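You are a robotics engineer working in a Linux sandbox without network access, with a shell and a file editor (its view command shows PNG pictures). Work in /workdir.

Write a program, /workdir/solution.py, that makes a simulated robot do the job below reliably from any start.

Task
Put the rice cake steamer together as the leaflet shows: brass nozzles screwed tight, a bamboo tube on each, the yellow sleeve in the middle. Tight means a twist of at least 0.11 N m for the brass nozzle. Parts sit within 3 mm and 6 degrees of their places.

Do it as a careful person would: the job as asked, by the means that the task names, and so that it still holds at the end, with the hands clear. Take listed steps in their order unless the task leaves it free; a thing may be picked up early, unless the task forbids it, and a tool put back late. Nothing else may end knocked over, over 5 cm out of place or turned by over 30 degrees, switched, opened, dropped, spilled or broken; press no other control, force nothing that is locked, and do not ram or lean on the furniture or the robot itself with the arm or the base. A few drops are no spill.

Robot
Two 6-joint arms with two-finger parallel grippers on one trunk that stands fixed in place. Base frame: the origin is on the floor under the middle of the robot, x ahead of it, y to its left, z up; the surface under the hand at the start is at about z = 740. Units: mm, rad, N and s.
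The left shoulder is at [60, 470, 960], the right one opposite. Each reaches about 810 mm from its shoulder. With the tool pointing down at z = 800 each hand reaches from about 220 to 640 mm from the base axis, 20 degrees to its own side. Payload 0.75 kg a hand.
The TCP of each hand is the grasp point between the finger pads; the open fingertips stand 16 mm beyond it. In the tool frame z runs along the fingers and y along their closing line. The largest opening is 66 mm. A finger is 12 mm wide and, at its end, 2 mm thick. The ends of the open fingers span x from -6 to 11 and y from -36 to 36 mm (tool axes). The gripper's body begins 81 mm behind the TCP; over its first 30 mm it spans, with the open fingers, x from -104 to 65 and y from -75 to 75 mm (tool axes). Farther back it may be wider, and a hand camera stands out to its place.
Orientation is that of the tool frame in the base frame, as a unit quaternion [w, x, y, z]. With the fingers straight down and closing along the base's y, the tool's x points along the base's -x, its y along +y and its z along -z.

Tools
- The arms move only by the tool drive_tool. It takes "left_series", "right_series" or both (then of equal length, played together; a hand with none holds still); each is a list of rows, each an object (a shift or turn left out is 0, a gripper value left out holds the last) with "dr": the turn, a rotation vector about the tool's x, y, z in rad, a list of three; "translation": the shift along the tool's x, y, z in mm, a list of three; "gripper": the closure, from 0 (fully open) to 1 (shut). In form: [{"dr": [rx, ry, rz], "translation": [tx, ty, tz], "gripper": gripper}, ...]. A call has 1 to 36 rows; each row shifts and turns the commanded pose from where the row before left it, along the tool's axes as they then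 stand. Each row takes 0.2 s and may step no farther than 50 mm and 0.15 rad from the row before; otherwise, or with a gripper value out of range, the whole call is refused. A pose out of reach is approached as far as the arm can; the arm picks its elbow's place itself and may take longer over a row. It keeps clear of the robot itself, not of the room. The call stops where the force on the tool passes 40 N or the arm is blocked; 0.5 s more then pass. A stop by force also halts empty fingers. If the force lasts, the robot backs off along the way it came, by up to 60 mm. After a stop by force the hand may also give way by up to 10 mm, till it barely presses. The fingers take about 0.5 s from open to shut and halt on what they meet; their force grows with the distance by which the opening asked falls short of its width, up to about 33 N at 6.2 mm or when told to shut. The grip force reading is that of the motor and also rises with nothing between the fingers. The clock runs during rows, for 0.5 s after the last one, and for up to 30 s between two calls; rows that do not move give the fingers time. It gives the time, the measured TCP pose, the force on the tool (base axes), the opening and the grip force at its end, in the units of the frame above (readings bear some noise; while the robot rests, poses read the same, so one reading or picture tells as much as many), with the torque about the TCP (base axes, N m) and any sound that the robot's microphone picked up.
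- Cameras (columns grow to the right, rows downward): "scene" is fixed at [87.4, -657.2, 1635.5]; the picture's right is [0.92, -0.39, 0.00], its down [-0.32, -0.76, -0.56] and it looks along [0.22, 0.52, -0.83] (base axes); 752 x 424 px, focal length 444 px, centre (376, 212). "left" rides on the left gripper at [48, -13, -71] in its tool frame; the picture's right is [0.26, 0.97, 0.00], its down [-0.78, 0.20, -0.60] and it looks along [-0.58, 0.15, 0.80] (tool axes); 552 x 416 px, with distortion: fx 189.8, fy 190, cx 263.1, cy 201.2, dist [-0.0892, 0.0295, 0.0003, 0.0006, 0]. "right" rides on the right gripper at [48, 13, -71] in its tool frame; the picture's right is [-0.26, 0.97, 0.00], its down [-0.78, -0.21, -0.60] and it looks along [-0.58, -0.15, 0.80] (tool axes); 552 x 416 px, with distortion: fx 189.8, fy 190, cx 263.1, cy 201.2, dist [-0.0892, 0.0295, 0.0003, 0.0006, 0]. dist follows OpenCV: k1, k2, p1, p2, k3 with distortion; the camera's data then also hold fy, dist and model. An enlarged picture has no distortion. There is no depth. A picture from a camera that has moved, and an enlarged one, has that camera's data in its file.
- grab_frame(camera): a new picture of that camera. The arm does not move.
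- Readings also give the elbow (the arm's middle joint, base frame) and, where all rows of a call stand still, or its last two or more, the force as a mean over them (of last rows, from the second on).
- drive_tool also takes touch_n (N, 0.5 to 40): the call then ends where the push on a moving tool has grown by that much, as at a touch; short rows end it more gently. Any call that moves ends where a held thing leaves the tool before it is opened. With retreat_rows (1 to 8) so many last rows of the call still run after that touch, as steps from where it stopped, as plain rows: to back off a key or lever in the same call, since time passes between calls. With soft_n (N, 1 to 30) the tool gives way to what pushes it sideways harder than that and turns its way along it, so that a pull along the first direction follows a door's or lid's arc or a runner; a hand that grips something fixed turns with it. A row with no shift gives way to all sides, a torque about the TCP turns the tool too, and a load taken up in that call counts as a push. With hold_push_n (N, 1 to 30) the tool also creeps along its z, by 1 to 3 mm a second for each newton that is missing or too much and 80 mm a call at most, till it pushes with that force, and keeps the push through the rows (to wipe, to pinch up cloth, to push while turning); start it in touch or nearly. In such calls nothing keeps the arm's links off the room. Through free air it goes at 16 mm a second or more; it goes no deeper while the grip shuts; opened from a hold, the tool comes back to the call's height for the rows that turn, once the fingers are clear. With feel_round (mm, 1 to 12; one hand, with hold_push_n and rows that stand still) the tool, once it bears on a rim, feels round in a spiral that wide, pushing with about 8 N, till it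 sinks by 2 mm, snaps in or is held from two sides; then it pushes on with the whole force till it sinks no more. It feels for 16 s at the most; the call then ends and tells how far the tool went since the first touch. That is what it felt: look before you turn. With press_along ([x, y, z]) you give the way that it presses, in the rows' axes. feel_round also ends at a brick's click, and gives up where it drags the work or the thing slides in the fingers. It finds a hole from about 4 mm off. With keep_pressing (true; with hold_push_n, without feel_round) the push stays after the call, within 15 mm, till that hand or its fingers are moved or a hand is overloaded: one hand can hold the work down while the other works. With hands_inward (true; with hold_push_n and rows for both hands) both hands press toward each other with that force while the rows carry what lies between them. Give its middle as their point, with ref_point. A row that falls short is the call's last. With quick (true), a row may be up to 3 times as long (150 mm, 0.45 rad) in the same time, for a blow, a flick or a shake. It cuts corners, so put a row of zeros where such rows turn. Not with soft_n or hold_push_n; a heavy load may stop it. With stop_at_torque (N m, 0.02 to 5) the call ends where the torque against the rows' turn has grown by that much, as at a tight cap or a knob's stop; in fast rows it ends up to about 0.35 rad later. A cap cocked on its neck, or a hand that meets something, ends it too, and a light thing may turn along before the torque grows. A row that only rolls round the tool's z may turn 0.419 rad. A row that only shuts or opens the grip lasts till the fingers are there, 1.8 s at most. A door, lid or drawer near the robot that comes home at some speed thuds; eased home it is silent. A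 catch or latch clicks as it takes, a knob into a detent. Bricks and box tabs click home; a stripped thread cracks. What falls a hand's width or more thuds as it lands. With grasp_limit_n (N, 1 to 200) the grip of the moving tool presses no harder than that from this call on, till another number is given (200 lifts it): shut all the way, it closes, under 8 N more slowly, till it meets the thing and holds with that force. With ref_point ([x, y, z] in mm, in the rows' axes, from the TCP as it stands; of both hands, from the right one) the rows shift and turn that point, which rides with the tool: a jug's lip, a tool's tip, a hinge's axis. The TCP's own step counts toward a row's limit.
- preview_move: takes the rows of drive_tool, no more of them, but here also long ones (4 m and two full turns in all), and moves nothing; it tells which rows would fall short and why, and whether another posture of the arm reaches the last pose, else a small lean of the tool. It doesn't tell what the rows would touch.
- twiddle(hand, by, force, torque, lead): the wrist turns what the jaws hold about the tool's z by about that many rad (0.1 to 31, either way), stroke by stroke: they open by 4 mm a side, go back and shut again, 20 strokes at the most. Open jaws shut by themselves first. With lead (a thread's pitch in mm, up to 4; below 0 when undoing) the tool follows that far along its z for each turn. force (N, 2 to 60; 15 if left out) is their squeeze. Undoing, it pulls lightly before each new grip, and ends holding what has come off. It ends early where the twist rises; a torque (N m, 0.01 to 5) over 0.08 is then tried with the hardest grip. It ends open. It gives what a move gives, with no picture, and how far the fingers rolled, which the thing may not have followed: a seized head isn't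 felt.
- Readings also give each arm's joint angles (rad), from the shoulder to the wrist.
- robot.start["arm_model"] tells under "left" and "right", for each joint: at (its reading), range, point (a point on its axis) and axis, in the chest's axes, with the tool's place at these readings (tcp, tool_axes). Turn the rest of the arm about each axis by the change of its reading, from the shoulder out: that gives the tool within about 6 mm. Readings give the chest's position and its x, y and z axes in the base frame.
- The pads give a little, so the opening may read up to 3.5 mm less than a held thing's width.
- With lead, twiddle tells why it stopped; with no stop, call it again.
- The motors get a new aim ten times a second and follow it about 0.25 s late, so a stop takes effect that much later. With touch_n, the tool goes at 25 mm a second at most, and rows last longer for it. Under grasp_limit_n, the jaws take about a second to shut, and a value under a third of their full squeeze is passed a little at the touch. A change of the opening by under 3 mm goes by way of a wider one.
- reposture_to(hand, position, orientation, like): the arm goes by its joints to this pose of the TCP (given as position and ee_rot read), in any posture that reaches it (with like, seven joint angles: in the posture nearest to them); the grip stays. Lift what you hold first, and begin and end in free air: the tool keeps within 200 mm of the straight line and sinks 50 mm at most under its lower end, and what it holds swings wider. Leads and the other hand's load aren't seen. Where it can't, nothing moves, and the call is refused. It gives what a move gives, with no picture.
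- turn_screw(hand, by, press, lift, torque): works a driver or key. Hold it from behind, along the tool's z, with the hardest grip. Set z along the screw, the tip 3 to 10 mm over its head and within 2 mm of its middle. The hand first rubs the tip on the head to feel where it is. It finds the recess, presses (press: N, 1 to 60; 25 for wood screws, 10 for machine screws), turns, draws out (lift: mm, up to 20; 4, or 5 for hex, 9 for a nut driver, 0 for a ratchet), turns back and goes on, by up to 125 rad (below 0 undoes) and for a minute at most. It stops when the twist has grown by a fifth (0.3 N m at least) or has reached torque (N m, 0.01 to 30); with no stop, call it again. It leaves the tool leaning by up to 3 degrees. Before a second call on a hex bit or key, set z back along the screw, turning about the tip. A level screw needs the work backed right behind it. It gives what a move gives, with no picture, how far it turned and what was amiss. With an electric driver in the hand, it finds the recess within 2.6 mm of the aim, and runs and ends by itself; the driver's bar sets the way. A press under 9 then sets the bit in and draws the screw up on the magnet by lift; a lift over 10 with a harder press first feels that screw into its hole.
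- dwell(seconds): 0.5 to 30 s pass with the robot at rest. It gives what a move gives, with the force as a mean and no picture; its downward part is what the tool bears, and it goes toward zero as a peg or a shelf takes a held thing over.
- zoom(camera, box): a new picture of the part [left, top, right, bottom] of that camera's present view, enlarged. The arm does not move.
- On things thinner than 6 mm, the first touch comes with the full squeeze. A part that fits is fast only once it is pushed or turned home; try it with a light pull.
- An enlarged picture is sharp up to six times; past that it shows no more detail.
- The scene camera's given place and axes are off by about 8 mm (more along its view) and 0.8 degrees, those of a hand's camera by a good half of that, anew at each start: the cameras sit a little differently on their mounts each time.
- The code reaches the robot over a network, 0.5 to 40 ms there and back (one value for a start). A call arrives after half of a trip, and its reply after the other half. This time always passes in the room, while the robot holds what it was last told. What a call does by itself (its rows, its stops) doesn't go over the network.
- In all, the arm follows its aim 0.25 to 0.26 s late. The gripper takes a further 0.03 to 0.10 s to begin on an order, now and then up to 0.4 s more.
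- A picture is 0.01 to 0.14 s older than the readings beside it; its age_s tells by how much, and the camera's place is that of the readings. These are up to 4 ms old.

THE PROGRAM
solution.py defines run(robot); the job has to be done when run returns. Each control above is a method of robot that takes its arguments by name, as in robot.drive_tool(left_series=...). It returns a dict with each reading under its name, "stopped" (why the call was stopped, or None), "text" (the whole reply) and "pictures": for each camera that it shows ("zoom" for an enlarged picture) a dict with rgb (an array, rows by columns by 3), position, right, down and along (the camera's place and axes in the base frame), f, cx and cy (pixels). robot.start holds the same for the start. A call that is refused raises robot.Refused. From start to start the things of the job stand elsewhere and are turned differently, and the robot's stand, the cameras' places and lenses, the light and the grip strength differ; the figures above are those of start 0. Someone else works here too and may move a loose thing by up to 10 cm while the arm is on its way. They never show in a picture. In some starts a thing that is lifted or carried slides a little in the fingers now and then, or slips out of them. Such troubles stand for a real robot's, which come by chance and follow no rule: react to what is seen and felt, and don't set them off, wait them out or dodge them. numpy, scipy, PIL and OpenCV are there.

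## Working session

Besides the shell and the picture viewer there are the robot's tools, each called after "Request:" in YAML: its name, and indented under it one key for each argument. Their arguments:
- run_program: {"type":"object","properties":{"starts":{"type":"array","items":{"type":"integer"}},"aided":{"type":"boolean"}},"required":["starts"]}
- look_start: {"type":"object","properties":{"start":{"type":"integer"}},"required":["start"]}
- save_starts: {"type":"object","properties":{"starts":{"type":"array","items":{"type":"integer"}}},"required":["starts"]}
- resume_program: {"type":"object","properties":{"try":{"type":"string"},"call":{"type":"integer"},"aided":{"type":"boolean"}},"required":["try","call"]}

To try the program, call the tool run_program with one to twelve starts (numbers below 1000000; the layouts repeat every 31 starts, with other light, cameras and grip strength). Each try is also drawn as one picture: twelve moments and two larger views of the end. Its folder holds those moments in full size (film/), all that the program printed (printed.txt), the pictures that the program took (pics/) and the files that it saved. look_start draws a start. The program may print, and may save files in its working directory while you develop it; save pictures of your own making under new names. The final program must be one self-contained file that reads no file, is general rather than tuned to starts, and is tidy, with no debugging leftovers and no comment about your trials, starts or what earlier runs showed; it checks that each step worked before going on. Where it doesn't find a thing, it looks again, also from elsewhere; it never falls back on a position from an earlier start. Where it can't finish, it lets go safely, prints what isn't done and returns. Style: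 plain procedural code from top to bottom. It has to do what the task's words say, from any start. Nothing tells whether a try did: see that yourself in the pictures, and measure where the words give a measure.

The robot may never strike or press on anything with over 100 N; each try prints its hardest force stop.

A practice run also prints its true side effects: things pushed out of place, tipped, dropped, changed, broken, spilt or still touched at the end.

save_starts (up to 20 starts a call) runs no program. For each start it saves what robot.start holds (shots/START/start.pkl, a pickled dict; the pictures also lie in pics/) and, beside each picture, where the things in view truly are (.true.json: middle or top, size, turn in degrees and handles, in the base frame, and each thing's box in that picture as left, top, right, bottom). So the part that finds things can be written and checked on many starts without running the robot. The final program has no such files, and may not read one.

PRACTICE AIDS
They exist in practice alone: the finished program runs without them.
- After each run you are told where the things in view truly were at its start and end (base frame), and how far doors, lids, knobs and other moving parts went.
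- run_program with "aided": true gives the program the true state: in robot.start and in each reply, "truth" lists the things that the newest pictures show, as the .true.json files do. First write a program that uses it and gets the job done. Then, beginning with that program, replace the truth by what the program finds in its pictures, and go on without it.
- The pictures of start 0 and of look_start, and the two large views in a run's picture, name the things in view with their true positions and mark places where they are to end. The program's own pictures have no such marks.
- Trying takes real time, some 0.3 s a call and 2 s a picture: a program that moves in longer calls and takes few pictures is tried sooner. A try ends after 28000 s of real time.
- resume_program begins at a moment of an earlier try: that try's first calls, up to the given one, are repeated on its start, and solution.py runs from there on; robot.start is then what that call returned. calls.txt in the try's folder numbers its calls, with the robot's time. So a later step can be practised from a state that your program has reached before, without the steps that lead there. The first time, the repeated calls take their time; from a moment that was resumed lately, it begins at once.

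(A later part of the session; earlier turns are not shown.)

```bash
cd /workdir && cat src/g_room.py src/h_plan.py
```

```text
# ---------------------------------------------------------------- room for the hand, on maps of height

FINE, MAP_CORNER, MAP_SIZE = 2.0, np.array([-100, -900]), (900, 520)
FINGER_MARGINS, BODY_MARGINS, TRAVEL_MARGIN = np.array([3, 6, 10, 16]), np.array([8, 11, 15, 22]), 22
CROWDING = np.array([np.inf, 4.0, 1.6, 0.5, 0.0])  # the cost of a pose, by the number of margins that it keeps
# A finger's sections in the tool's axes: z, x from, x to, y from, y to; y counts from half of the opening.
FINGER = np.array([(-72, -32, 10, 7, 30), (-55, -32, 24, 7, 30), (-30, -19, 16.5, 5, 22.5), (16, -2, 7.5, 0, 2.5)])


def skin(low, high):
    points = grid(*[np.linspace(a, b, int((b - a) / 15) + 2) for a, b in zip(low, high)])
    return points[((points == low) | (points == high)).any(1)]


BODY = np.vstack([skin((-32, -75, -100), (10, 75, -72)), skin((42, -26, -90), (66, 26, -66)),
                  skin((-104, -22, -130), (-55, 22, -93))] + [ring(42, z)[::8, :3] for z in range(-230, -90, 20)])
# The robot's own deck and the feet of its arms.
DECK = [grid((-100, 180), (-800, 800), (836,))]
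DECK += [ring(radius, z, *shoulder(hand)[:2])[:, :3] for hand in SIDE for radius, z in ((115, 880), (70, 1000))]


def finger_cloud(width):
    z = np.r_[16, 12, 7:-73:-7]
    x0, x1, y0, y1 = (np.interp(z, FINGER[:, 0], column) for column in FINGER.T[1:])
    points = np.vstack([np.c_[x, y, z] for x, y in ((x0, y0), (x1, y0), (x0, y1), (x1, y1), ((x0 + x1) / 2, y1))])
    return np.vstack([finger_points(points, side, width) for side in (1, -1)])


def height_map(things, margins):
    """For each margin: the greatest height within that distance."""
    heights = np.full(MAP_SIZE, TABLE, np.float32)
    pieces = [apply(t.pose, piece) for t in but(None, things + S.boards) for piece in solids(t.form)] + S.clutter + DECK
    for piece in sorted(pieces, key=lambda piece: piece[:, 2].max()):
        cells = np.rint((piece[:, :2] - MAP_CORNER) / FINE).astype(np.int32)
        cv2.fillConvexPoly(heights, cv2.convexHull(cells), piece[:, 2].max())
    discs = [cv2.getStructuringElement(cv2.MORPH_ELLIPSE, (2 * int(np.ceil(m / FINE)) + 1,) * 2) for m in margins]
    return np.dstack([cv2.dilate(heights, disc) for disc in discs])


def headroom(heights, poses, cloud):
    """For each pose and margin: how far the cloud stays over the map."""
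    points = apply(poses, cloud)
    return (points[..., 2:] - lookup(heights, (points[..., :2] - MAP_CORNER) / FINE, TABLE)).min(-2)


def surroundings(things, between_fingers=None):
    return height_map(but(between_fingers, things), FINGER_MARGINS), height_map(things, BODY_MARGINS)


def strain(hand, poses):
    """The cost of reaching each series of poses: infinite where the arm can't, and high where it had trouble."""
    q = backward(hand, poses)
    least = np.where((np.abs(np.diff(q, axis=-2)) > 1.2).any((-1, -2)), -1, slack(hand, q).min(-1))
    cost = np.where(least > 0.04, 2.5 * np.clip(1 - least / 0.25, 0, 1), np.inf)
    for T in S.arm[hand].shunned:
        apart = (length(place(poses) - place(T)) / 90) ** 2 + ((poses - T)[..., :3, :3] ** 2).sum((-1, -2))
        cost = cost + 4 * np.exp(-apart.min(-1))
    return cost


def shun():
    """From now on, other poses are preferred to that of the working hand."""
    S.arm[S.hand].shunned.append(tool(S.hand))


def awkwardness(hand, poses, width, around, lift):
    """The cost of tool poses that the hand comes down to from lift mm above."""
    cost = strain(hand, at(np.linspace(0, lift, 4)[:, None] * Z) @ poses[:, None])
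    cost[np.abs(poses[:, 2, 1]) > 0.6] = np.inf
    fine = np.isfinite(cost)
    if fine.any():
        kept = headroom(around[0], poses[fine], finger_cloud(width)) > 1.5
        kept &= headroom(around[1], poses[fine], BODY) > 0.6 * BODY_MARGINS
        cost[fine] += CROWDING[kept.sum(1)] + 3 * np.abs(poses[fine, 2, 1])
    return cost


def route(hand, A, B, heights, cloud):
    """The lowest clear way from A to B: up, across by the joints, and down. Gives its two corners' joint angles."""
    def clear(q):
        return headroom(heights, forward(hand, q), cloud)[:, 0] > 16

    ends = []
    for T in (A, B):
        q = backward(hand, at(np.arange(0, 280, 14)[:, None] * Z) @ T)
        q = q[np.cumprod(slack(hand, q) > -0.04) > 0]
        ends.append(q[clear(q)])
    for i, j in sorted(np.ndindex(len(ends[0]), len(ends[1])), key=lambda pair: sum(pair) + max(pair)):
        if clear(np.linspace(ends[0][i], ends[1][j], 36)).all():
            return ends[0][i], ends[1][j]
    return None


def hand_cloud(width, held=None, hold=None):
    return np.vstack([finger_cloud(width), BODY] + ([apply(hold, thing_cloud(held))] if held else []))


def travel(hand, T):
    """Take the hand, with what it holds, over all things to a pose."""
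    heights = height_map(but(S.held, S.things), [TRAVEL_MARGIN])
    tops = route(hand, tool(hand), T, heights, hand_cloud(opening(hand), S.held, S.hold))
    if tops is None:
        raise Trouble(f"the {hand} hand has no clear way")
    if gap(tool(hand), forward(hand, tops[0]))[0] > 1:
        line(hand, forward(hand, tops[0]))
    drive(hand, swing_path(hand, joints(hand), tops[1], 130 if S.held else 180))
    if gap(T, forward(hand, tops[1]))[0] > 1:
        line(hand, T)


def park(hand):
    T = pointing([250, SIDE[hand] * 470, 1050])
    if gap(tool(hand), T)[0] > 60:
        travel(hand, T)


def take_turn(hand):
    """One arm works at a time."""
    S.hand = "left" if hand == "right" else "right"
    park(S.hand)
    S.hand = hand


# ---------------------------------------------------------------- choosing grips and places

# Where a thing is gripped (y and heights), how far beyond the TCP that point lies in the fingers (depths),
# the tool's leans in degrees with the best one first, and the thickness between the pads.
GRIPS = {
    "boiler": Bag(y=54, heights=(50,), depths=(8,), leans=(0, 12, 24, 35), size=2),
    "lid": Bag(y=TAB_Y, heights=(PLATE + 11,), depths=(8,), leans=(0, 10, 20, 30), size=7),
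    "nozzle": Bag(heights=(24.5,), depths=(8,), leans=(0, 10, 20, 30, -10, -20, -30, 60, 75, 90), size=18),
    "tube": Bag(heights=(88, 62), depths=(0, 9), leans=(35, 0, 15, 25, 45, 55, 65, 90), size=28),
    "sleeve": Bag(heights=(40, 28), depths=(0, 9), leans=(40, 0, 15, 28, 50, 60, 90), size=38),
}
ENTRY = {"lid": SKIRT, "nozzle": STUD_TOP - PLATE - THREAD, "tube": HEIGHT["nozzle"] - DISC_TOP, "sleeve": HEIGHT["tube"]}
HOVER, OPEN_WIDE, OPEN_NARROW = 14.0, 24.0, 16.0
UPRIGHT_REACH, LEANING_REACH = 572.0, 650.0  # from a shoulder, with the tool straight down and with it leaning


def grips(kind, slides=(0,)):
    """Tool poses in a thing's frame, each with a cost."""
    g = GRIPS[kind]
    sides, headings = ((0,), (0,)) if kind in HEIGHT else ((g.y, -g.y), (0, np.pi))
    x, y, height, depth, lean, heading = grid(slides, sides, g.heights, g.depths, g.leans, headings).T
    poses = pointing(np.c_[x, y, height], heading, np.radians(lean)) @ at(-depth[:, None] * Z)
    cost = np.abs(lean - g.leans[0]) / 20 + 0.7 * (lean < 0) + np.abs(x) / 30
    return poses, cost + (height != g.heights[0]) + 0.4 * (depth != g.depths[0])


def alike(kind, T, flips=False):
    """All the poses that put a thing in the same place."""
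    if kind not in HEIGHT:
        return T @ about(Z, np.array([0, np.pi]))
    T = at(place(T)) @ about(Z, np.arctan2(T[1, 2], T[0, 2])) @ about(Y, tilt_of(T))
    poses = T @ about(Z, np.radians(np.arange(0, 360, 10)))
    if kind != "nozzle" and flips and tilt_of(T) > 1:
        return np.vstack([poses, poses @ at(HEIGHT[kind] * Z) @ about(X, np.pi)])
    return poses


def costs(kind, poses, spare, around, lift, wanted=None):
    """The cost of holding a thing, for each hand, grip and pose of the thing."""
    tools = grips(kind)[0]
    table = np.full((len(SIDE), len(tools), len(poses)), np.inf)
    for h, g in np.argwhere(np.ones(table.shape[:2]) if wanted is None else wanted):
        table[h, g] = awkwardness(list(SIDE)[h], poses @ tools[g], GRIPS[kind].size + spare, around, lift)
    return table


def hanging_poses(lid):
    """A banked lid swings toward level about its upper tab as the fingers shut.

    Gives the poses that it may then have, and their costs for each grip."""
    bank = np.arcsin(lid.pose[2, 1])
    swings, tab = np.arange(0, min(abs(bank), 0.45) + 0.01, 0.2), np.array([0, np.sign(bank) * TAB_Y, PLATE + 11])
    on_upper_tab = grips("lid")[0][:, 1, 3, None] * bank > 0
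    poses = lid.pose @ at(tab) @ about(X, -np.sign(bank) * swings) @ at(-tab)
    return poses, np.where(on_upper_tab | (swings == 0), 8 * swings, np.inf)


def pick_options(thing):
    others = beside(thing)
    around = surroundings(others)
    starts, extra = hanging_poses(thing) if thing is S.lid else (alike(thing.kind, thing.pose, True), 0)
    table = costs(thing.kind, starts, OPEN_WIDE, around, 100) + grips(thing.kind)[1][:, None] + extra
    return Bag(thing=thing, around=around, heights=height_map(others, [TRAVEL_MARGIN]), starts=starts, costs=table)


@lru_cache(64)
def lone_picks(kind, numbers):
    """The tool poses that could pick a part if it stood alone; numbers holds its pose."""
    starts = alike(kind, np.reshape(numbers, (4, 4)), True)
    g, k = np.nonzero(np.isfinite(costs(kind, starts, OPEN_WIDE, surroundings([]), 100)).any(0))
    return starts[k] @ grips(kind)[0][g]


def barred(kind, pose, boiler):
    """Whether the steamer, once built on this boiler, would leave the hands no way to a part."""
    if length((apply(pose, HEIGHT[kind] / 2 * Z) - place(boiler))[:2]) > 300:
        return False
    picks, cloud = lone_picks(kind, tuple(pose.flat)), hand_cloud(GRIPS[kind].size + OPEN_WIDE)[::2]
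    for k in range(min(len(picks), 12)):
        points = np.abs(apply(inverse(boiler) @ picks[k::12], cloud))
        hits = (points < (145, 70, 100)).all(-1) | (points < (100, 32, 120 if kind == "nozzle" else 205)).all(-1)
        if not hits.any(1).all():
            return False
    return len(picks) > 0


def best_way(picks, goals, put_costs):
    """The cheapest pair of a pick and a put that the same grip joins by a clear route, or None."""
    thing, options = picks.thing, []
    tools = grips(thing.kind)[0]
    for h, g in np.argwhere(np.isfinite(picks.costs.min(2) + put_costs.min(2))):
        hand, total = list(SIDE)[h], picks.costs[h, g][:, None] + put_costs[h, g]
        turning = np.abs(backward(hand, picks.starts @ tools[g])[:, None] - backward(hand, goals @ tools[g]))
        total = total + 0.12 * np.nan_to_num(turning).sum(2)
        for i, j in zip(*np.unravel_index(np.argsort(total, None)[:12:4], total.shape)):
            options.append(Bag(cost=total[i, j], hand=hand, thing=thing, grip=tools[g], start=picks.starts[i], goal=goals[j]))
    for way in sorted(options, key=lambda way: way.cost)[:15]:
        cloud = hand_cloud(GRIPS[thing.kind].size, thing, inverse(way.grip))
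        if np.isfinite(way.cost) and route(way.hand, way.start @ way.grip, way.goal @ way.grip, picks.heights, cloud):
            return way
    return None


def mounting(thing, stud):
    """Where a thing is to go, on what, and the costs of putting it there. A sleeve may be let go on the way down."""
    kind = thing.kind
    under = {"lid": S.boiler, "nozzle": S.lid, "tube": mounted("nozzle", stud), "sleeve": mounted("tube", stud)}[kind]
    goal = S.boiler.pose @ LID_SEAT if kind == "lid" else seat(kind, stud, False)
    around = surroundings(beside(thing), under if kind == "sleeve" else None)
    goals, tables = [], []
    for drop in (0, 12, 25, 40, 55, 70) if kind == "sleeve" else (0,):
        goals.append(alike(kind, at(drop * Z) @ goal))
        tables.append(costs(kind, goals[-1], OPEN_NARROW, around, ENTRY[kind] - drop + 30) + drop / 12 + 6 * (drop > 40))
    return Bag(stud=stud, under=under, seat=goal, goals=np.vstack(goals), costs=np.dstack(tables))


def way_to_mount(picks, target):
    """way.entry is the height over the goal at which the thing meets what it goes on."""
    way = best_way(picks, target.goals, target.costs)
    if way:
        way.stud, way.under = target.stud, target.under
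        way.entry = ENTRY[picks.thing.kind] - (way.goal - target.seat)[2, 3]
    return way


def on_table(points, margin):
    """Which points lie within the outline of all that stands on the table."""
    return np.array([cv2.pointPolygonTest(S.table, p[:2].tolist(), True) > margin for p in points])


def free_spots(thing, heights, keep_off):
    """Level spots with room round them that lie well away from the points keep_off, and their costs."""
    spots = grid(np.arange(240, 700, 15), np.arange(-600, 620, 15), [0])
    spots[:, 2] = level_at(spots)
    free = lookup(heights, (spots[:, :2] - MAP_CORNER) / FINE)[:, 0] < spots[:, 2] + 1
    free &= np.all([level_at(spots + p) == spots[:, 2] for p in ring(26, 0)[::6, :3]], axis=0)
    free &= length(spots[:, None, :2] - keep_off[:, :2]).min(1) > 120
    spots = spots[free][on_table(spots[free], 30)]
    taken = np.vstack([apply(t.pose, thing_cloud(t)) for t in but(thing, S.things)])[::5, :2]
    room = np.array([length(taken - p[:2]).min() for p in spots])
    cost = length(spots - place(thing.pose)) / 150 + np.clip(85 - room, 0, None) / 12
    return spots[room > 38], cost[room > 38]


def set_down_poses(picks, spot):
    """A part's poses on a spot and their costs: upright, or else lying; a nozzle drops onto its foot from a slant."""
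    kind = picks.thing.kind
    poses = at(spot + 0.5 * Z) @ resting_poses(kind, (0, 38 if kind == "nozzle" else 90), range(0, 360, 10))
    roomy = headroom(picks.heights, poses[1:], thing_cloud(picks.thing))[:, 0] > -3
    poses = np.vstack([alike(kind, poses[0]), poses[1:][roomy]])
    return poses, 4.5 * tilt_of(poses)


def way_aside(picks, path, keep_off=(), target=None):
    """A way to set a part on a free spot, away from the boiler's path and from the things keep_off.

    With a target, the spot is one from which the part can go on to there."""
    thing, kind, best = picks.thing, picks.thing.kind, None
    spots, spot_costs = free_spots(thing, picks.heights, np.vstack([*stud_places(path), *map(corners, keep_off)]))
    if target:
        spot_costs = spot_costs + length(spots - place(target.seat)) / 200
    least = picks.costs.min() + (target.costs.min() if target else 0)
    wanted, tried = np.isfinite(picks.costs.min(2)), np.full((1, 3), np.inf)
    for k in np.argsort(spot_costs):
        if np.isinf(least) or len(tried) > 60 or (best and best.cost < spot_costs[k] + least + 2.5):
            break
        if length(tried - spots[k]).min() < 35:
            continue
        tried = np.vstack([tried, spots[k]])
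        goals, extra = set_down_poses(picks, spots[k])
        way = best_way(picks, goals, costs(kind, goals, OPEN_WIDE, picks.around, 100, wanted) + extra)
        if way:
            rest = way.goal if tilt_of(way.goal) > 1 else goals[0]
            way.under, way.entry, way.onward = None, 0, 0
            if target:
                again = costs(kind, alike(kind, rest, True), OPEN_WIDE, picks.around, 100, np.isfinite(target.costs.min(2)))
                way.onward = (again.min(2) + target.costs.min(2) + grips(kind)[1]).min()
            elif barred(kind, rest, path[-1]):
                continue
            way.cost += spot_costs[k] + way.onward
            best = way if way.cost < (best.cost if best else np.inf) else best
    return best


def stud_places(poses):
    return apply(poses, np.outer(STUDS, X))


def stud_reach(poses):
    """How far each stud of a boiler is from each shoulder."""
    return np.stack([length((stud_places(poses) - shoulder(hand))[..., :2]) for hand in SIDE], -1)


def out_of_reach(poses):
    """By how much the studs of a boiler are too far for screwing from straight above."""
    return stud_reach(poses).min(-1).max(-1) - UPRIGHT_REACH


def lid_strain(boiler):
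    """What reach alone would cost in carrying the lid onto a boiler that stands so."""
    (tools, cost), lifts = grips("lid"), at(np.outer((0, 50, 100), Z))
    ends = np.vstack([S.lid.pose[None], alike("lid", boiler @ LID_SEAT)])
    strains = [strain(hand, (lifts @ ends[:, None])[:, None] @ tools[:, None]) for hand in SIDE]
    return 0 if S.lid_on else min((cost + pick + np.minimum(*puts)).min() for pick, *puts in strains)


def drag_grips(thing, path):
    """Grips that can slide a boiler or a lid along a path, cheapest first."""
    tools, grip_costs = grips(thing.kind, (0, -35, 35, -70, 70) if thing is S.boiler else (0,))
    stops = np.vstack([at(60 * Z) @ path[:1], path, at(40 * Z) @ path[-1:]])
    options = [Bag(hand=hand, thing=thing, start=thing.pose, grip=G, cost=cost) for hand in SIDE
               for G, cost in zip(tools, grip_costs + strain(hand, stops @ tools[:, None])) if np.isfinite(cost)]
    return sorted(options, key=lambda way: way.cost)


def way_to_drag(thing, path):
    around, options = surroundings(but(thing, S.things)), drag_grips(thing, path)
    for way in options:
        way.cost += awkwardness(way.hand, path @ way.grip, GRIPS[thing.kind].size + OPEN_WIDE, around, 0).max()
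    return min((way for way in options if np.isfinite(way.cost)), key=lambda way: way.cost, default=None)


def slide_path(A, B):
    far, angle = gap(A, B)
    return np.array([between(A, B, share) for share in np.linspace(0, 1, int(far / 15 + angle / 0.12) + 2)])


def touches(part, poses, margin):
    """Whether a part comes within a margin of a boiler in any of these poses."""
    local = apply(inverse(poses), apply(part.pose, thing_cloud(part)[::4]))
    return (np.abs(local[..., :2]) < np.add((133, 55), margin)).all(-1).any()


def in_the_way(path):
    """The loose parts that the boiler would touch on a path, or would stand too near at its end."""
    return [t for t in loose_parts() if touches(t, path[len(path) // 4:], 12) or touches(t, path[-1], (12, 20))]


def barred_parts(boiler):
    return [t for t in loose_parts() if barred(t.kind, t.pose, boiler)]


def boiler_path(stuck):
    """The path to slide the boiler to where the lid can be put on it, all studs can be screwed from above,
    and the stuck parts are free; or at least nearer to that. None if no place is better than its own."""
    def misfit(T):
        return 10 * (out_of_reach(T) > 0) + np.clip(out_of_reach(T) + 15, 0, None) / 15

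    rim, start = loop(115, 55, 8, 0, spacing=6)[::3, :3], S.boiler.pose
    x, y, yaw = grid(np.arange(280, 620, 8), np.arange(-260, 300, 8), np.radians(np.arange(0, 180, 10))).T
    turns = (yaw - yaw_of(start) + np.pi / 2) % np.pi - np.pi / 2
    poses = at(np.c_[x, y, 0 * x + start[2, 3]]) @ about(Z, yaw_of(start) + turns)
    gain = misfit(start) + 25 * np.isinf(lid_strain(start)) + 8 * len(stuck) - misfit(poses)
    cost = length(place(poses) - place(start)) / 150 + 0.3 * np.abs(turns) + np.abs(yaw - np.pi / 2) - gain
    cost += np.clip(stud_reach(poses).max((-1, -2)) - LEANING_REACH, 0, None) / 30 + np.where(gain > 0.7, 0, np.inf)
    best, best_cost = None, np.inf
    for k in np.argsort(cost):
        if cost[k] >= best_cost:
            break
        footprint = apply(poses[k], rim)
        if any(over(board, footprint, 10).any() for board in S.boards) or not on_table(footprint[::4], -12).all():
            continue
        total = cost[k] + lid_strain(poses[k]) / 2
        path = slide_path(start, poses[k]) if total < best_cost else None
        if path is None or any(over(board, apply(path[len(path) // 4:], rim), 5).any() for board in S.boards):
            continue
        blocking = in_the_way(path)
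        total += 1.5 * len(blocking)
        if total < best_cost:
            total += min((way.cost for way in drag_grips(S.boiler, path)), default=np.inf) / 2
        if total < best_cost and not set(blocking) & set(stuck):
            hemmed = set(barred_parts(poses[k])) - set(blocking)
            still_stuck = 8 * len(hemmed & set(stuck))
            total += 1.5 * len(hemmed) + still_stuck
            if total < best_cost and gain[k] - still_stuck > 0.7:
                best, best_cost = path, total
    return best


def showing(hand, width, poses, things):
    """How well a hand's camera would fix the things' places from each tool pose, from 0 to 1 for each of them.

    That takes edges which run both ways."""
    view, shown = Bag(**vars(S.arm[hand].blank), width=width), np.zeros(len(poses))
    mask_fingers(view, S.arm[hand].mount)
    for k, T in enumerate(poses):
        view.camera = T @ S.arm[hand].mount
        held = [Bag(form=S.held.form, pose=T @ S.hold)] if S.held else []
        for thing in things:
            tangents = visible_edges(view, thing.form, thing.pose, but(thing, but(S.held, S.things)) + held)[1]
            fewest = np.linalg.eigvalsh(tangents[:, :2].T @ tangents[:, :2])[0]
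            shown[k] += fewest / (fewest + 12)
    return shown


def viewpoint(things, hands, poses, extra_costs):
    """Of these hands and tool poses, the pair that gives the best view of the things."""
    width = opening(hands[0]) if S.held else WIDEST
    heights = height_map(but(S.held, S.things), [TRAVEL_MARGIN])
    clear, options = headroom(heights, poses, hand_cloud(width, S.held, S.hold))[:, 0] > 20, []
    for hand in hands:
        cost = extra_costs + strain(hand, poses[:, None]) + 0.1 * np.abs(backward(hand, poses) - joints(hand)).sum(1)
        fine = clear & np.isfinite(cost)
        options += [(own, hand, T) for own, T in zip(cost[fine] - 20 * showing(hand, width, poses[fine], things), poses[fine])]
    if not options:
        raise Trouble(f"no camera gets a view of the {things[0]}")
    return min(options, key=lambda option: option[0])[1:]
```

```bash
cd /workdir && cat src/i_act.py
```

```text
# ---------------------------------------------------------------- looking, picking and putting

CLOSE_REACHES, GOOD_FIT = (5, 3, 2, 1.2, 0.8, 0.6), 0.42
LET_GO_BELOW = {"lid": 4.5, "nozzle": 2.5, "tube": 12, "sleeve": 12}  # heights from which a part finds its seat


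def look(hand, things):
    """An enlarged view of these things."""
    blank = S.arm[hand].blank
    points = apply(inverse(camera_of(hand, motors(hand))), np.vstack([corners(t) for t in things]))
    size = np.array(blank.usable.shape[::-1], float)
    pixels = project(blank, points)[0].clip(0, size)
    half = size / 2 * np.clip(((np.ptp(pixels, axis=0) + 40) / size).max(), 0.2, 1)
    centre = np.clip((pixels.min(0) + pixels.max(0)) / 2, half, size - half)
    return hand_view(hand, snapshot(hand, np.r_[centre - half, centre + half]))


def measure(view, thing, shift, tilt, variants=np.eye(4)[None]):
    """Fit a thing to a close view. If it doesn't fit well, it is searched for nearby, also in turned variants."""
    others = but(thing, S.things)
    fits = [fit([view], thing.form, thing.pose, shift, tilt, CLOSE_REACHES, others)]
    if fits[0][1] < 0.6:
        poses, across = at(place(thing.pose)) @ variants @ at(-place(thing.pose)) @ thing.pose, np.arange(-14, 15, 2)
        shifts = grid(across, across, across[1::2] if shift[2] > 2 else [0])
        fits += [fit([view], thing.form, guess, shift, tilt, CLOSE_REACHES[1:], others)
                 for guess in scan([view], thing.form, poses, shifts, 2, others)]
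    T, share = max(fits, key=lambda result: result[1])
    if share < GOOD_FIT:
        raise Trouble(f"the {thing} isn't seen where it should be")
    thing.pose = T
    if thing is S.lid:
        follow_lid()


def measure_resting(view, thing):
    flat, level = thing.kind not in HEIGHT, tilt_of(thing.pose) < 0.02 and thing.stud is None and thing is not S.lid
    spin, turns = 3 * (flat or tilt_of(thing.pose) > 1), about(Z, np.radians((0, -4, 4, -8, 8) if flat else (0,)))
    measure(view, thing, (4, 4, 1.5 if level else 2), (0, 0, spin) if level else (2, 2, spin), turns)


def measure_held(hand, view):
    """The thing may have slid or swung between the pads."""
    S.held.pose = tool(hand) @ S.hold
    swings = np.array([frame(turn(angle * tool(hand)[:3, 1]), 0 * Z) for angle in np.radians(np.arange(-20, 21, 5))])
    measure(view, S.held, (3, 3, 3), (4, 4, 3 * (S.held is S.lid)), swings)
    S.hold = inverse(tool(hand)) @ S.held.pose


def hover_over(thing, T):
    """The tool pose T, raised till the fingertips are over the thing."""
    extra = 0 if thing.kind in HEIGHT else 20
    return at((corners(thing)[:, 2].max() + 16 + 12 + extra - T[2, 3]) * Z) @ T


def grasp(way):
    """Measure a thing from just above, and grip it. Tells whether it stood near enough to the plan for that."""
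    hand, thing, size = way.hand, way.thing, GRIPS[way.thing.kind].size
    grip = inverse(thing.pose) @ way.start @ way.grip
    take_turn(hand)
    jaws(hand, size + OPEN_WIDE)
    travel(hand, hover_over(thing, thing.pose @ grip))
    measure_resting(look(hand, [thing]), thing)
    T = thing.pose @ grip
    if gap(T, way.start @ way.grip)[0] > 7:
        return False
    settle(hand, hover_over(thing, T), within=2.5)
    line(hand, at(5 * Z) @ T, 50)
    settle(hand, T, within=0.9)
    jaws(hand, 0)
    if abs(opening(hand) - size + 1) > 3.5:
        raise Trouble(f"the fingers didn't close on the {thing}")
    S.held, S.hold, S.taken_at = thing, inverse(way.grip), T
    return True


def release(hand, spare):
    """Let go, and lift the fingers clear."""
    thing, S.held = S.held, None
    thing.pose = tool(hand) @ S.hold
    jaws(hand, GRIPS[thing.kind].size + spare)
    line(hand, hover_over(thing, tool(hand)), 60)


def lower(hand, goal, entry, floor=0.0):
    """Lower the held thing till it is down at the floor or bears on something, and give its height over the goal.

    Just over the height of entry it waits till it is in line. A joint may stick for a few steps in free air."""
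    def offset():
        return (apply(tool(hand), place(S.hold)) - place(goal)) @ axes

    axes = goal[:3, :3] if tilt_of(goal) < 0.1 else np.eye(3)
    stalled, waits, free_sag = 0, 5 * (entry > 0), S.arm[hand].sag
    while offset()[2] > floor + 0.6 and stalled < (6 if S.reply[hand + "_wrist_force"][2] > 8 else 16):
        before = offset()[2]
        step = np.clip(before - 3, 2.5, 16) if before < entry - 4 else 3.5 if before > entry + 6 else 2.5
        if waits and entry + 0.5 < before < entry + 4 and length(offset()[:2]) > 0.8:
            step, waits = 0.3, waits - 1
        step_to(hand, at(max(before - step, floor - 1) * axes[:, 2]) @ goal @ inverse(S.hold))
        sunk = before - offset()[2]
        stalled = 0 if sunk > 0.6 * step else stalled + min(step - sunk, step)
    S.arm[hand].sag = free_sag
    return offset()[2]


def aim_at(view, under, relative):
    """Measure what a thing is to go on, and give the goal that lies so from it. The rest of the steamer moves along."""
    before = under.pose
    measure_resting(view, under)
    goal = under.pose @ relative
    if under.stud is not None:
        join_lid_and_boiler(at(place(under.pose - before) * (1, 1, 0)) @ S.lid.pose)
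    return goal


def put(way):
    """Bring the held thing over its goal, measure both there, and lower it. If it sticks, try a little aside."""
    hand, thing, under, goal = way.hand, way.thing, way.under, way.goal
    relative, limit = (inverse(under.pose) @ goal, LET_GO_BELOW[thing.kind]) if under else (None, 7)

    def above(T):
        return at((way.entry + HOVER) * Z) @ T @ inverse(S.hold)

    def go(T):
        travel(hand, T)
        thing.pose = tool(hand) @ S.hold

    in_sight = under and showing(hand, opening(hand), above(goal)[None], [under])[0] > 0.35
    if under and not in_sight:
        across = np.arange(-120, 121, 30)
        shifts = grid(across, across, (40, 80))
        go(viewpoint([under], [hand], at(shifts) @ above(goal), length(shifts) / 80)[1])
        goal = aim_at(look(hand, [under]), under, relative)
    for attempt in range(7):
        go(above(goal))
        view = look(hand, [thing, under] if in_sight else [thing])
        measure_held(hand, view)
        goal = aim_at(view, under, relative) if in_sight else goal
        if gap(S.hold, inverse(way.grip))[1] > 0.35:
            raise Trouble(f"the {thing} has swung in the fingers")
        aim = at(apply(about(Z, 2.5 * attempt), 2 * X * (attempt > 1))) @ goal
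        settle(hand, above(aim), place(S.hold), 2.5)
        left = lower(hand, aim, way.entry, -7 * (thing is S.lid))
        if left < -6.4:
            raise Trouble(f"nothing bears the {thing}")
        if left > limit:
            thing.pose = tool(hand) @ S.hold
            measure_held(hand, look(hand, [thing]))
            left = (thing.pose - goal)[2, 3]
        needs_new_grip = thing is S.lid and gap(S.hold, inverse(way.grip))[0] > 4 and left < SKIRT + 4
        if left < limit or needs_new_grip:
            return
    raise Trouble(f"the {thing} doesn't go down into its place")


def is_in_place(view, part):
    """The part is sought on its seat, and also above it."""
    fits = [fit([view], part.form, at(z * Z) @ part.pose, (2, 2, 2), (1.5, 1.5, 0), CLOSE_REACHES, but(part, S.things))
            for z in (0, 6, 14, 28)]
    seated = max([share for T, share in fits if sits_on(part.stud, part.kind, T)], default=0)
    return bool(seated > max(FAIR_FIT, max(share for _, share in fits) - 0.03))


def carry(way):
    """Move a thing, and see that it has come to rest as it should."""
    hand, thing = way.hand, way.thing
    if not grasp(way):
        return
    thing.stud, thing.turned, thing.tight = None, 0.0, False
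    put(way)
    release(hand, OPEN_NARROW if way.under else OPEN_WIDE)
    if thing is S.lid:
        S.lid_on, S.checked = True, False
        follow_lid()
    elif way.under:
        thing.stud = way.stud
        follow_lid()
        S.checked = is_in_place(look(hand, [thing]), thing) and bool(loose_parts())
    else:
        if tilt_of(thing.pose) < 1:
            thing.pose = at([*apply(thing.pose, 10 * Z)[:2], level_at(place(thing.pose))])
        measure_resting(look(hand, [thing]), thing)
        straighten(thing)


def drag(way, goal):
    """Slide the boiler over the table, by its wall or by the lid that sits on it."""
    hand, thing = way.hand, way.thing
    if not grasp(way):
        return
    start, S.taken_at = tool(hand) @ S.hold, None
    goal = at((start - goal)[2, 3] * Z) @ goal
    lift = at(6 * Z * (thing is S.boiler))
    far, angle = gap(start, goal)
    poses = [lift @ between(start, goal, share) @ inverse(S.hold) for share in eased((far + 150 * angle) / 9)]
    drive(hand, backward(hand, np.array(poses)))
    settle(hand, goal @ inverse(S.hold), place(S.hold), 2.5)
    release(hand, OPEN_NARROW)
    if thing is S.lid:
        join_lid_and_boiler(thing.pose)
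        S.checked = False
    else:
        thing.pose = at([*place(thing.pose)[:2], place(way.start)[2]]) @ about(Z, yaw_of(thing.pose))
        measure_resting(look_down_on([thing]), thing)


def look_down_on(things):
    """A view of the boiler, or of the lid and the boiler, from well above."""
    heading, lean, distance = grid(np.radians(np.arange(0, 360, 30)), np.radians((0, 14, 28)), (130, 170, 210)).T
    poses = pointing(middle(things[0]), yaw_of(things[0].pose) + heading, lean) @ at(-distance[:, None] * Z)
    hand, T = viewpoint(things, list(SIDE), poses, distance / 60)
    take_turn(hand)
    jaws(hand, WIDEST)
    travel(hand, T)
    return look(hand, things + mounted_parts())


# ---------------------------------------------------------------- screwing

PITCH, STROKE = 1.5, 5.4
SPIGOT, DISC = Bag(height=31.5, size=18), Bag(height=20, size=40)  # where a nozzle is gripped for turning
FREE_TURN, WHOLE_TURN = 5.2 * np.pi, 6.2 * np.pi  # a nozzle turns freely at least so far, and is down after so far
WRIST_STIFFNESS = 7.3  # N m for each rad that the last joint lags behind its aim
TWIST_SNUG, TWIST_TIGHT, TWIST_MOST = 0.1, 0.16, 0.26  # N m; the job asks for 0.11


def twist(hand):
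    return SIDE[hand] * (motors(hand)[5] - S.arm[hand].aim[5]) * WRIST_STIFFNESS


def turn_nozzle(hand, nozzle, angle):
    """Gives the twist that the nozzle then takes."""
    roll(hand, angle, angle * PITCH / (2 * np.pi))
    nozzle.turned += angle
    return twist(hand) - np.mean(S.arm[hand].idle_twists)


def run_down(hand, nozzle):
    """One quick stroke by the spigot, where the pads slip before they can do harm. Tells whether the nozzle is snug."""
    end, twists = nozzle.turned + STROKE, [0]
    while nozzle.turned < end - 0.01:
        step = 0.8 if nozzle.turned < FREE_TURN and twists[-1] < TWIST_SNUG else 0.27
        twists.append(turn_nozzle(hand, nozzle, min(step, end - nozzle.turned)))
        if (min(twists[-2:]) > TWIST_SNUG or twists[-1] > 1.4 * TWIST_SNUG or nozzle.turned > WHOLE_TURN
                or opening(hand) < SPIGOT.size - 2.5):
            return True
    return False


def tighten(hand, nozzle):
    """One slow stroke by the disc, where the pads have more leverage. Tells whether the nozzle is tight."""
    end, twists = nozzle.turned + STROKE - 0.12, []
    while nozzle.turned < end:
        twists.append(turn_nozzle(hand, nozzle, 0.12 if len(twists) > 2 and max(twists[-3:]) < 0.08 else 0.04))
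        if twists[-1] > TWIST_MOST or sum(twists[-6:]) / 6 > TWIST_TIGHT:
            return True
    return False


def screw(nozzle):
    """Screw a nozzle down, stroke by stroke, till the twist shows that it is tight."""
    hand = min(SIDE, key=lambda hand: length(place(nozzle.pose) - shoulder(hand)))
    wrist = backward(hand, pointing(place(nozzle.pose) + SPIGOT.height * Z))[5] - S.arm[hand].offsets[5]

    def pose(height):
        return pointing(apply(nozzle.pose, 16 * Z) + (height - 16) * Z, STROKE / 2 - SIDE[hand] * wrist)

    def remeasure():
        measure(look(hand, [nozzle]), nozzle, (3, 3, 2), (2, 2, 0))

    take_turn(hand)
    jaws(hand, SPIGOT.size + OPEN_NARROW)
    travel(hand, pose(SPIGOT.height + 30))
    remeasure()
    snug = False
    for _ in range(9):
        grip = DISC if snug or nozzle.turned > WHOLE_TURN else SPIGOT
        if grip is DISC:
            jaws(hand, DISC.size + OPEN_NARROW)
        line(hand, pose(grip.height + 4), 40)
        settle(hand, pose(grip.height), within=0.5)
        roll(hand, 0.1)
        S.arm[hand].idle_twists.append(twist(hand))
        jaws(hand, 0)
        if abs(opening(hand) - grip.size + 1) > 3.5:
            raise Trouble("the fingers didn't close on the nozzle")
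        if grip is SPIGOT:
            roll(hand, 0, 2.0)
            snug, tight = run_down(hand, nozzle), False
        else:
            tight = tighten(hand, nozzle)
        jaws(hand, grip.size + OPEN_NARROW)
        rise(hand, SPIGOT.height + 9 - grip.height, 40)
        roll(hand, SIDE[hand] * motors(hand)[5] - STROKE / 2)
        remeasure()
        offset = place(nozzle.pose) - place(seat("nozzle", nozzle.stud))
        if tight and offset[2] < (0.9 if nozzle.turned > FREE_TURN else 0.6) * THREAD:
            nozzle.tight = True
            join_lid_and_boiler(at(offset) @ S.lid.pose)
            return
    raise Trouble("a nozzle doesn't come up tight")
```

```bash
cd /workdir && cat src/j_main.py dev.py build.sh tr.sh
```

```text
# ---------------------------------------------------------------- the job

MOST_STEPS, MOST_TROUBLES = 80, 14
MISHAPS = Trouble, ValueError, cv2.error  # the last two where a fit or a plan has nothing to go by
# Poses of the left hand for looking over the table: x, y, z, heading and lean. The right hand mirrors them.
SURVEY = np.array([(250, 180, 1020, -20, 0), (340, 70, 960, -35, 0), (455, 30, 960, -25, 25), (470, 170, 990, 15, 20),
                   (570, 300, 960, -85, 5), (450, 330, 950, -20, 25), (470, 470, 960, 10, 20), (330, 480, 980, 25, 5),
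                   (330, 330, 950, -50, 5), (250, 470, 1050, 0, 0)], float)


def survey_pictures(hand):
    """Pictures from all over the hand's side; each further survey takes them from somewhere else."""
    take_turn(hand)
    jaws(hand, WIDEST)
    heights, pictures = height_map(S.things, [2 * TRAVEL_MARGIN]), []
    elsewhere = np.random.default_rng(S.troubles).uniform(-1, 1, SURVEY.shape) * (25, 35, 0, 25, 0) * (S.troubles > 0)
    for x, y, z, heading, lean in SURVEY + elsewhere:
        T = pointing([x, SIDE[hand] * y, z], np.radians(SIDE[hand] * heading), np.radians(lean))
        T = at(max(0, 30 - headroom(heights, T[None], hand_cloud(WIDEST)).min()) * Z) @ T
        if slack(hand, backward(hand, T)) > 0:
            travel(hand, T)
            pictures.append(snapshot(hand))
    return pictures


def survey():
    """Look over the whole table. The first survey that finds the things also calibrates the arms."""
    pictures = {hand: survey_pictures(hand) for hand in SIDE}
    first = S.table is None
    if first:
        for hand in SIDE:
            find_mount(hand, pictures[hand])
    views = [hand_view(hand, picture) for hand in SIDE for picture in pictures[hand]]
    if first:
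        errors, firm, spots = calibrate(views)
        for hand, arm in S.arm.items():
            balance_colours(hand, views)
            view = next(v for v in views if v.hand == hand)
            arm.blank = Bag(camera=np.eye(4), f=view.f, centre=view.centre, lens=view.lens, usable=view.usable)
    find_things(views)
    found = but(None, [S.boiler, S.lid] * (not S.lid_on) + S.boards + loose_parts())
    level = [thing for thing in found if straighten(thing)]
    if first:
        refine(views, level, errors, firm)
        for thing in found:
            if thing not in level:
                confirm(views, thing)
        S.clutter = find_clutter(spots)
        S.table = cv2.convexHull(np.vstack([corners(t)[:, :2] for t in level]).astype(np.float32))
    for thing in S.things:
        if thing.pose is None:
            raise Trouble(f"the {thing} isn't found")
    S.lid_on, S.checked, S.surveyed = bool(lid_offset() < 15), False, True
    for thing in loose_parts():
        note_stud(thing)


def set_aside(thing, path, target=None):
    """Set a part down somewhere else. If the hand can't get at a thing, a near neighbour goes first."""
    def distance(part):
        return length(corners(thing)[:, :2] - middle(part)[:2]).min()

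    way = way_aside(pick_options(thing), path, (), target) if thing.kind in HEIGHT else None
    for neighbour in sorted(but(thing, loose_parts()), key=distance):
        if not way and distance(neighbour) < 115:
            way = way_aside(pick_options(neighbour), path, [thing])
    if not way:
        raise Trouble(f"no hand gets at the {thing}")
    carry(way)


def bring_boiler(path):
    """Slide the boiler along a path. What is in the way is set aside first."""
    blocking = in_the_way(path)
    thing, own_path = (S.lid, path @ LID_SEAT) if S.lid_on else (S.boiler, path)
    way = None if blocking else way_to_drag(thing, own_path)
    if way:
        drag(way, own_path[-1])
    else:
        parts = blocking or loose_parts()
        set_aside(min(parts, key=lambda t: length(place(path) - middle(t)).min() - corners(t)[:, 2].max()), path)


def step_for_room():
    """The next step that brings the boiler within reach, or frees a part that the steamer would bar; or None."""
    unscrewed = not all(t.tight for t in S.things if t.kind == "nozzle")
    badly_placed = unscrewed and (out_of_reach(S.boiler.pose) > (16 if S.lid_on else 8) or np.isinf(lid_strain(S.boiler.pose)))
    hemmed = barred_parts(S.boiler.pose)
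    stuck = [part for part in hemmed if np.isinf(pick_options(part).costs).all()]
    path = boiler_path(stuck) if badly_placed or stuck else None
    ahead = S.boiler.pose[None] if path is None else path
    for part in barred_parts(ahead[-1]):
        way = way_aside(pick_options(part), ahead)
        if way:
            return "making room round the boiler", lambda: carry(way)
    return None if path is None else ("drawing the boiler within reach", lambda: bring_boiler(path))


def mount(choices):
    """Of these pairs of a thing and a stud, do the easiest. A part that is awkward is first set down somewhere better."""
    options, target, here = [], None, S.boiler.pose[None]
    for thing, stud in choices:
        if target is None or thing.kind == "sleeve":
            target = mounting(thing, stud)
        way = way_to_mount(pick_options(thing), target)
        options.append((way.cost if way else np.inf, way, thing, target))
    cost, way, thing, target = min(options, key=lambda option: option[0])
    if way is None:
        set_aside(thing, here, target)
    else:
        aside = cost > 7 and thing.kind in HEIGHT and way_aside(pick_options(thing), here, (), target)
        carry(aside if aside and aside.onward + 3 < cost else way)


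def lid_is_seated(view):
    """The boiler's handles tell whether the lid sits in the middle and all the way down."""
    measure_resting(view, S.lid)
    x, y, z = place(S.lid.pose @ inverse(LID_SEAT))
    guesses = at([[x, y, z], [x, y, S.boiler.pose[2, 3]]]) @ about(Z, yaw_of(S.lid.pose))
    T, share = max((fit([view], S.boiler.form, guess, (4, 4, 2.5), (0, 0, 0.5), CLOSE_REACHES, but(S.boiler, S.things))
                    for guess in guesses), key=lambda result: result[1])
    if share > GOOD_FIT:
        S.boiler.pose = T
    return bool(share > GOOD_FIT and lid_offset() < 4.5 and tilt_of(S.lid.pose) < 0.028)


def check_steamer():
    """Measure all that has been put together. What seems amiss is looked at from two more sides."""
    seated, doubtful = False, [t for t in mounted_parts() if t.kind != "nozzle" or not mounted("tube", t.stud)]
    for _ in range(3):
        view = look_down_on([S.lid, S.boiler] + doubtful * seated)
        seated = seated or lid_is_seated(view)
        doubtful = [part for part in doubtful if not is_in_place(view, part)]
        if seated and not doubtful:
            break
        shun()
    S.lid_on = S.checked = seated
    if seated:
        join_lid_and_boiler(S.lid.pose)
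        for part in doubtful:
            part.stud = None
        if doubtful:
            raise Trouble(f"the {doubtful[0]} isn't on its stud any more")


def bare(kind):
    """The studs that lack a part of this kind, from right to left."""
    return sorted((stud for stud in range(len(STUDS)) if not mounted(kind, stud)), key=lambda stud: seat(kind, stud)[1, 3])


def stud_for(part):
    """The leaflet shows the red sleeve on the left, the yellow one in the middle, the green one on the right."""
    if part.colour == "yellow":
        return 1
    studs = [stud for stud in bare(part.kind) if stud != 1 or part.kind != "sleeve"]
    return studs[0] if part.colour in ("brass", "green") else studs[-1]


def next_step():
    """The next step, as words and a function; None when all is done. The parts go on in the leaflet's order."""
    untightened = [t for t in S.things if t.kind == "nozzle" and not t.tight]
    if not S.surveyed:
        return "looking over the table", survey
    if S.lid_on and not S.checked:
        return "checking the steamer", check_steamer
    movable = not any(t.kind == "tube" for t in mounted_parts()) if S.lid_on else not lid_lies_on_boiler()
    step = step_for_room() if movable else None
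    if step:
        return step
    if not S.lid_on:
        return "putting the lid on", lambda: mount([(S.lid, None)])
    for nozzle in untightened:
        if nozzle.stud is not None:
            return "screwing a nozzle tight", lambda: screw(nozzle)
    for kind in HEIGHT:
        if bare(kind):
            return f"putting the {kind}s on", lambda: mount([(t, stud_for(t)) for t in loose_parts() if t.kind == kind])
    return None


def let_go():
    """Set down what is held where it was taken, open the hand and lift it."""
    hand = S.hand
    try:
        if S.held and S.taken_at is not None and opening(hand) > GRIPS[S.held.kind].size - 5:
            travel(hand, at(HOVER * Z) @ S.taken_at)
            lower(hand, S.taken_at @ S.hold, 0)
            S.held.pose = S.taken_at @ S.hold
    except (*MISHAPS, S.robot.Refused) as trouble:
        print(f"While setting down the {S.held}: {trouble}.")
    S.held = None
    try:
        jaws(hand, opening(hand) + OPEN_NARROW)
        park(hand)
    except (*MISHAPS, S.robot.Refused) as trouble:
        print(f"While lifting the hand: {trouble}.")


def what_is_left():
    left = ["the lid isn't on"] * (not S.lid_on) + [f"a {part} isn't on" for part in loose_parts()]
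    left += ["a nozzle isn't tight" for part in mounted_parts() if part.kind == "nozzle" and not part.tight]
    return ", ".join(left) or "the last check and the clearing of the hands"


def begin(robot):
    S.robot, S.reply = robot, robot.start
    S.arm = {hand: Bag(offsets=np.zeros(6), shunned=[], idle_twists=[]) for hand in SIDE}
    S.boiler, S.lid, S.boards = Thing("boiler"), Thing("lid"), [Thing("nozzle board"), Thing("tube board")]
    S.things = [S.boiler, S.lid] + [Thing(kind, colour) for kind, colour in ROUND_PARTS]
    S.clutter, S.table, S.hand, S.held, S.hold = [], None, "left", None, None
    S.surveyed, S.lid_on, S.checked, S.troubles = False, False, False, 0
    for hand in SIDE:
        forget_aim(hand)


def run(robot):
    begin(robot)
    for _ in range(MOST_STEPS):
        doing = "planning"
        try:
            step = next_step()
            if step is None:
                for hand in SIDE:
                    park(hand)
                print("The steamer is put together.")
                return
            doing, action = step
            action()
        except (*MISHAPS, robot.Refused) as trouble:
            print(f"While {doing}: {trouble}.")
            S.surveyed, S.troubles = False, S.troubles + 1
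            shun()
            let_go()
            if S.troubles > MOST_TROUBLES:
                break
    let_go()
    print(f"Not done: {what_is_left()}.")


import pickle as _pk, time as _tm, resource as _rs
np.set_printoptions(suppress=True,precision=2,linewidth=200)
RESUME=None
_tr=open('trace.txt','w')
def note(*a): print(f"{getattr(S.robot,'n',0)} {S.reply['time']:.0f}s",*a,file=_tr,flush=True)
_print=print
def print(*a,**k):
    _print(*a,**k)
    if 'file' not in k: note('PRINT',*a)
class Logged:
    def __init__(s,robot,n=0):
        s.r=robot;s.start=robot.start;s.Refused=robot.Refused;s.n=n;s.truth=robot.start.get('truth');s.f=open('log.pkl','wb');s.put('start',{},robot.start)
    def put(s,name,k,r):
        r=dict(r)
        r['pictures']={c:{**p,'rgb':cv2.imencode('.png',p['rgb'],[cv2.IMWRITE_PNG_COMPRESSION,1])[1]} for c,p in r.get('pictures',{}).items()}
        _pk.dump((name,k,r),s.f);s.f.flush()
    def __getattr__(s,name):
        def f(**k):
            r=getattr(s.r,name)(**k);s.n+=1;s.put(name,k,r)
            if r.get('pictures') and 'truth' in r: s.truth=r['truth']
            if r.get('stopped') or r.get('sound'): note('EVENT',r.get('stopped'),r.get('sound'))
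            return r
        return f
def state(): return {**{k:v for k,v in vars(S).items() if k not in('robot','reply','things','boards','boiler','lid','held')},'all':[{k:v for k,v in vars(t).items() if k!='form'} for t in S.things+S.boards]}
def setstate(d):
    al=[]
    for v in d.pop('all'): t=Thing(v['kind'],v['colour']);vars(t).update(v);al.append(t)
    vars(S).update(d);S.things,S.boards=al[:-2],al[-2:];S.boiler,S.lid=al[:2];S.held=None
def sketch(view,t,name):
    a=view.rgb.copy();a[~view.usable]//=2
    p,_=visible_edges(view,t.form,t.pose,but(t,S.things))
    for u in project(view,p)[0]: cv2.circle(a,tuple(int(v*16) for v in u),12,(255,0,255),-1,cv2.LINE_AA,4)
    cv2.imwrite(f'd{S.robot.n:04d}_{name}.jpg',a[...,::-1])
def pp(T): return f"{np.round(T[:3,3],1)} z{np.round(np.degrees(T[:2,2]),1)} yaw{np.degrees(np.arctan2(T[1,0],T[0,0])):.1f}"
def true_of(t):
    c=[u for u in S.robot.truth or [] if u['name'].endswith(t.kind) and (t.colour or '') in u['name']]
    if not c: return ''
    u=min(c,key=lambda u:length(middle(t)-u['centre']));return f"TRUE {u['centre']} {u['yaw']} T{u['tilt']}".replace('.0','')
def wrap(name):
    def deco(f):
        old=globals()[name];globals()[name]=lambda *a,**k:f(old,*a,**k)
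    return deco
_last=[0]
@wrap('fit')
def _(old,*a,**k):
    r=old(*a,**k);_last[0]=max(_last[0],r[1]);return r
@wrap('measure')
def _(old,view,t,*a,**k):
    b=t.pose;_last[0]=0
    try: return old(view,t,*a,**k)
    finally: sketch(view,t,t.kind);note('  meas',t,pp(t.pose),'d',np.round(place(t.pose)-place(b),1),f'{_last[0]:.2f}',true_of(t))
@wrap('next_step')
def _(old):
    if S.reply['time']>CAP: raise Cap()
    _pk.dump(state(),open(f'ck{S.robot.n}.pkl','wb'));r=old();note('STEP',r and r[0],f'cpu {_tm.process_time():.0f}',f'lid {lid_offset():.1f}' if S.lid_on else '');return r
@wrap('grasp')
def _(old,w):
    note(' grasp',w.hand,w.thing,f'lean {np.degrees(np.pi-tilt_of(w.grip)):.0f} cost {w.cost:.1f}',pp(w.start),'to',pp(w.goal) if hasattr(w,'goal') else '')
    r=old(w);note('  gripped',r,opening(w.hand),S.reply[w.hand+'_grasp_force']);return r
@wrap('lower')
def _(old,h,g,e,*a):
    del _st[:];n=S.robot.n;r=old(h,g,e,*a);o=np.array([apply(inverse(g)@T,place(S.hold)) for T in _st or [tool(h)]]);k=np.argmin(abs(o[:,2]-e))
    note(f'  lowered {r:.1f} in {S.robot.n-n} at entry {length(o[k,:2]):.1f} end {length(o[-1,:2]):.1f}',S.reply[h+'_wrist_force']);return r
_st=[]
@wrap('step_to')
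def _(old,h,T):
    old(h,T);_st.append(tool(h))
@wrap('survey')
def _(old):
    n=S.troubles
    try: return old()
    finally:
        note('SURVEY',n,[np.degrees(a.offsets).round(1).tolist() for a in S.arm.values()])
        for t in S.things: note('   ',t,t.stud,t.pose is not None and pp(t.pose))
_tw=[]
@wrap('twist')
def _(old,h):
    r=old(h);_tw.append(r);return r
for _n in ('run_down','tighten'):
    @wrap(_n)
    def _(old,h,t,_n=_n):
        del _tw[:-1];p=place(tool(h));r=old(h,t);i=np.mean(S.arm[h].idle_twists)
        note(f'  stroke {_n} {h} {t.turned/6.283:.2f} {r} idle {_tw[0]:.2f}/{i:.2f}',np.round(100*(np.array(_tw[1:])-i)).astype(int),np.round(place(tool(h))-p,1),opening(h),S.reply[h+'_grasp_force']);return r
CAP=2100
class Cap(Exception): pass
@wrap('begin')
def _(old,robot):
    if not RESUME: return old(robot)
    setstate(_pk.load(open(f'/workdir/runs/{RESUME[0]}/ck{RESUME[1]}.pkl','rb')));S.robot=robot;S.reply=robot.start
@wrap('run')
def _(old,robot):
    try: old(Logged(robot,RESUME[1] if RESUME else 0))
    except Cap: print('CAP',what_is_left())
    finally: print(f"time {S.reply['time']:.0f} cpu {_tm.process_time():.0f} MB {_rs.getrusage(0).ru_maxrss/1000:.0f}")
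@wrap('let_go')
def _(old):
    import sys,traceback
    if sys.exc_info()[0] and not isinstance(sys.exc_info()[1],Trouble): traceback.print_exc(file=_tr)
    old()
@wrap('lid_is_seated')
def _(old,v):
    r=old(v);sketch(v,S.boiler,'handles');note('  seated',r,f'{lid_offset():.1f} {np.degrees(tilt_of(S.lid.pose)):.1f}',pp(S.boiler.pose),true_of(S.boiler));return r
@wrap('is_in_place')
def _(old,v,t):
    _last[0]=0;r=old(v,t);sketch(v,t,'placed'+t.kind);note('  in place',t,r,f'{_last[0]:.2f}',true_of(t));return r
cd /workdir; cat src/*.py dev.py > solution.py
if [ -n "$1" ]; then sed -i "s/^RESUME=None/RESUME=('$1',$2)/" solution.py; fi
python -m pyflakes solution.py 2>/dev/null | head
# tr.sh run_start from to : compact trace
awk -v a=$2 -v b=$3 '$1>=a && $1<=b' runs/$1/trace.txt | grep -vE "stroke|gripped True| (free|disc|undo|do) |^[0-9]+ [0-9]+s     " | sed -E 's/^([0-9]+) [0-9]+s +/\1 /; s/(brass|bamboo) //g; s/ +/ /g; s/\[ /[/g; s/ \]/]/g; s/z\[-?0\. -?0\.\] //g; s/(yaw-?[0-9]+)\.[0-9]/\1/g; s/, /,/g; s/ cpu [0-9]+//; s/putting the //' | cut -c1-170
```

```bash
cd /workdir && sh build.sh && mkdir -p old/src_0230b && cp src/*.py old/src_0230b/
```

```text
(no output)
```

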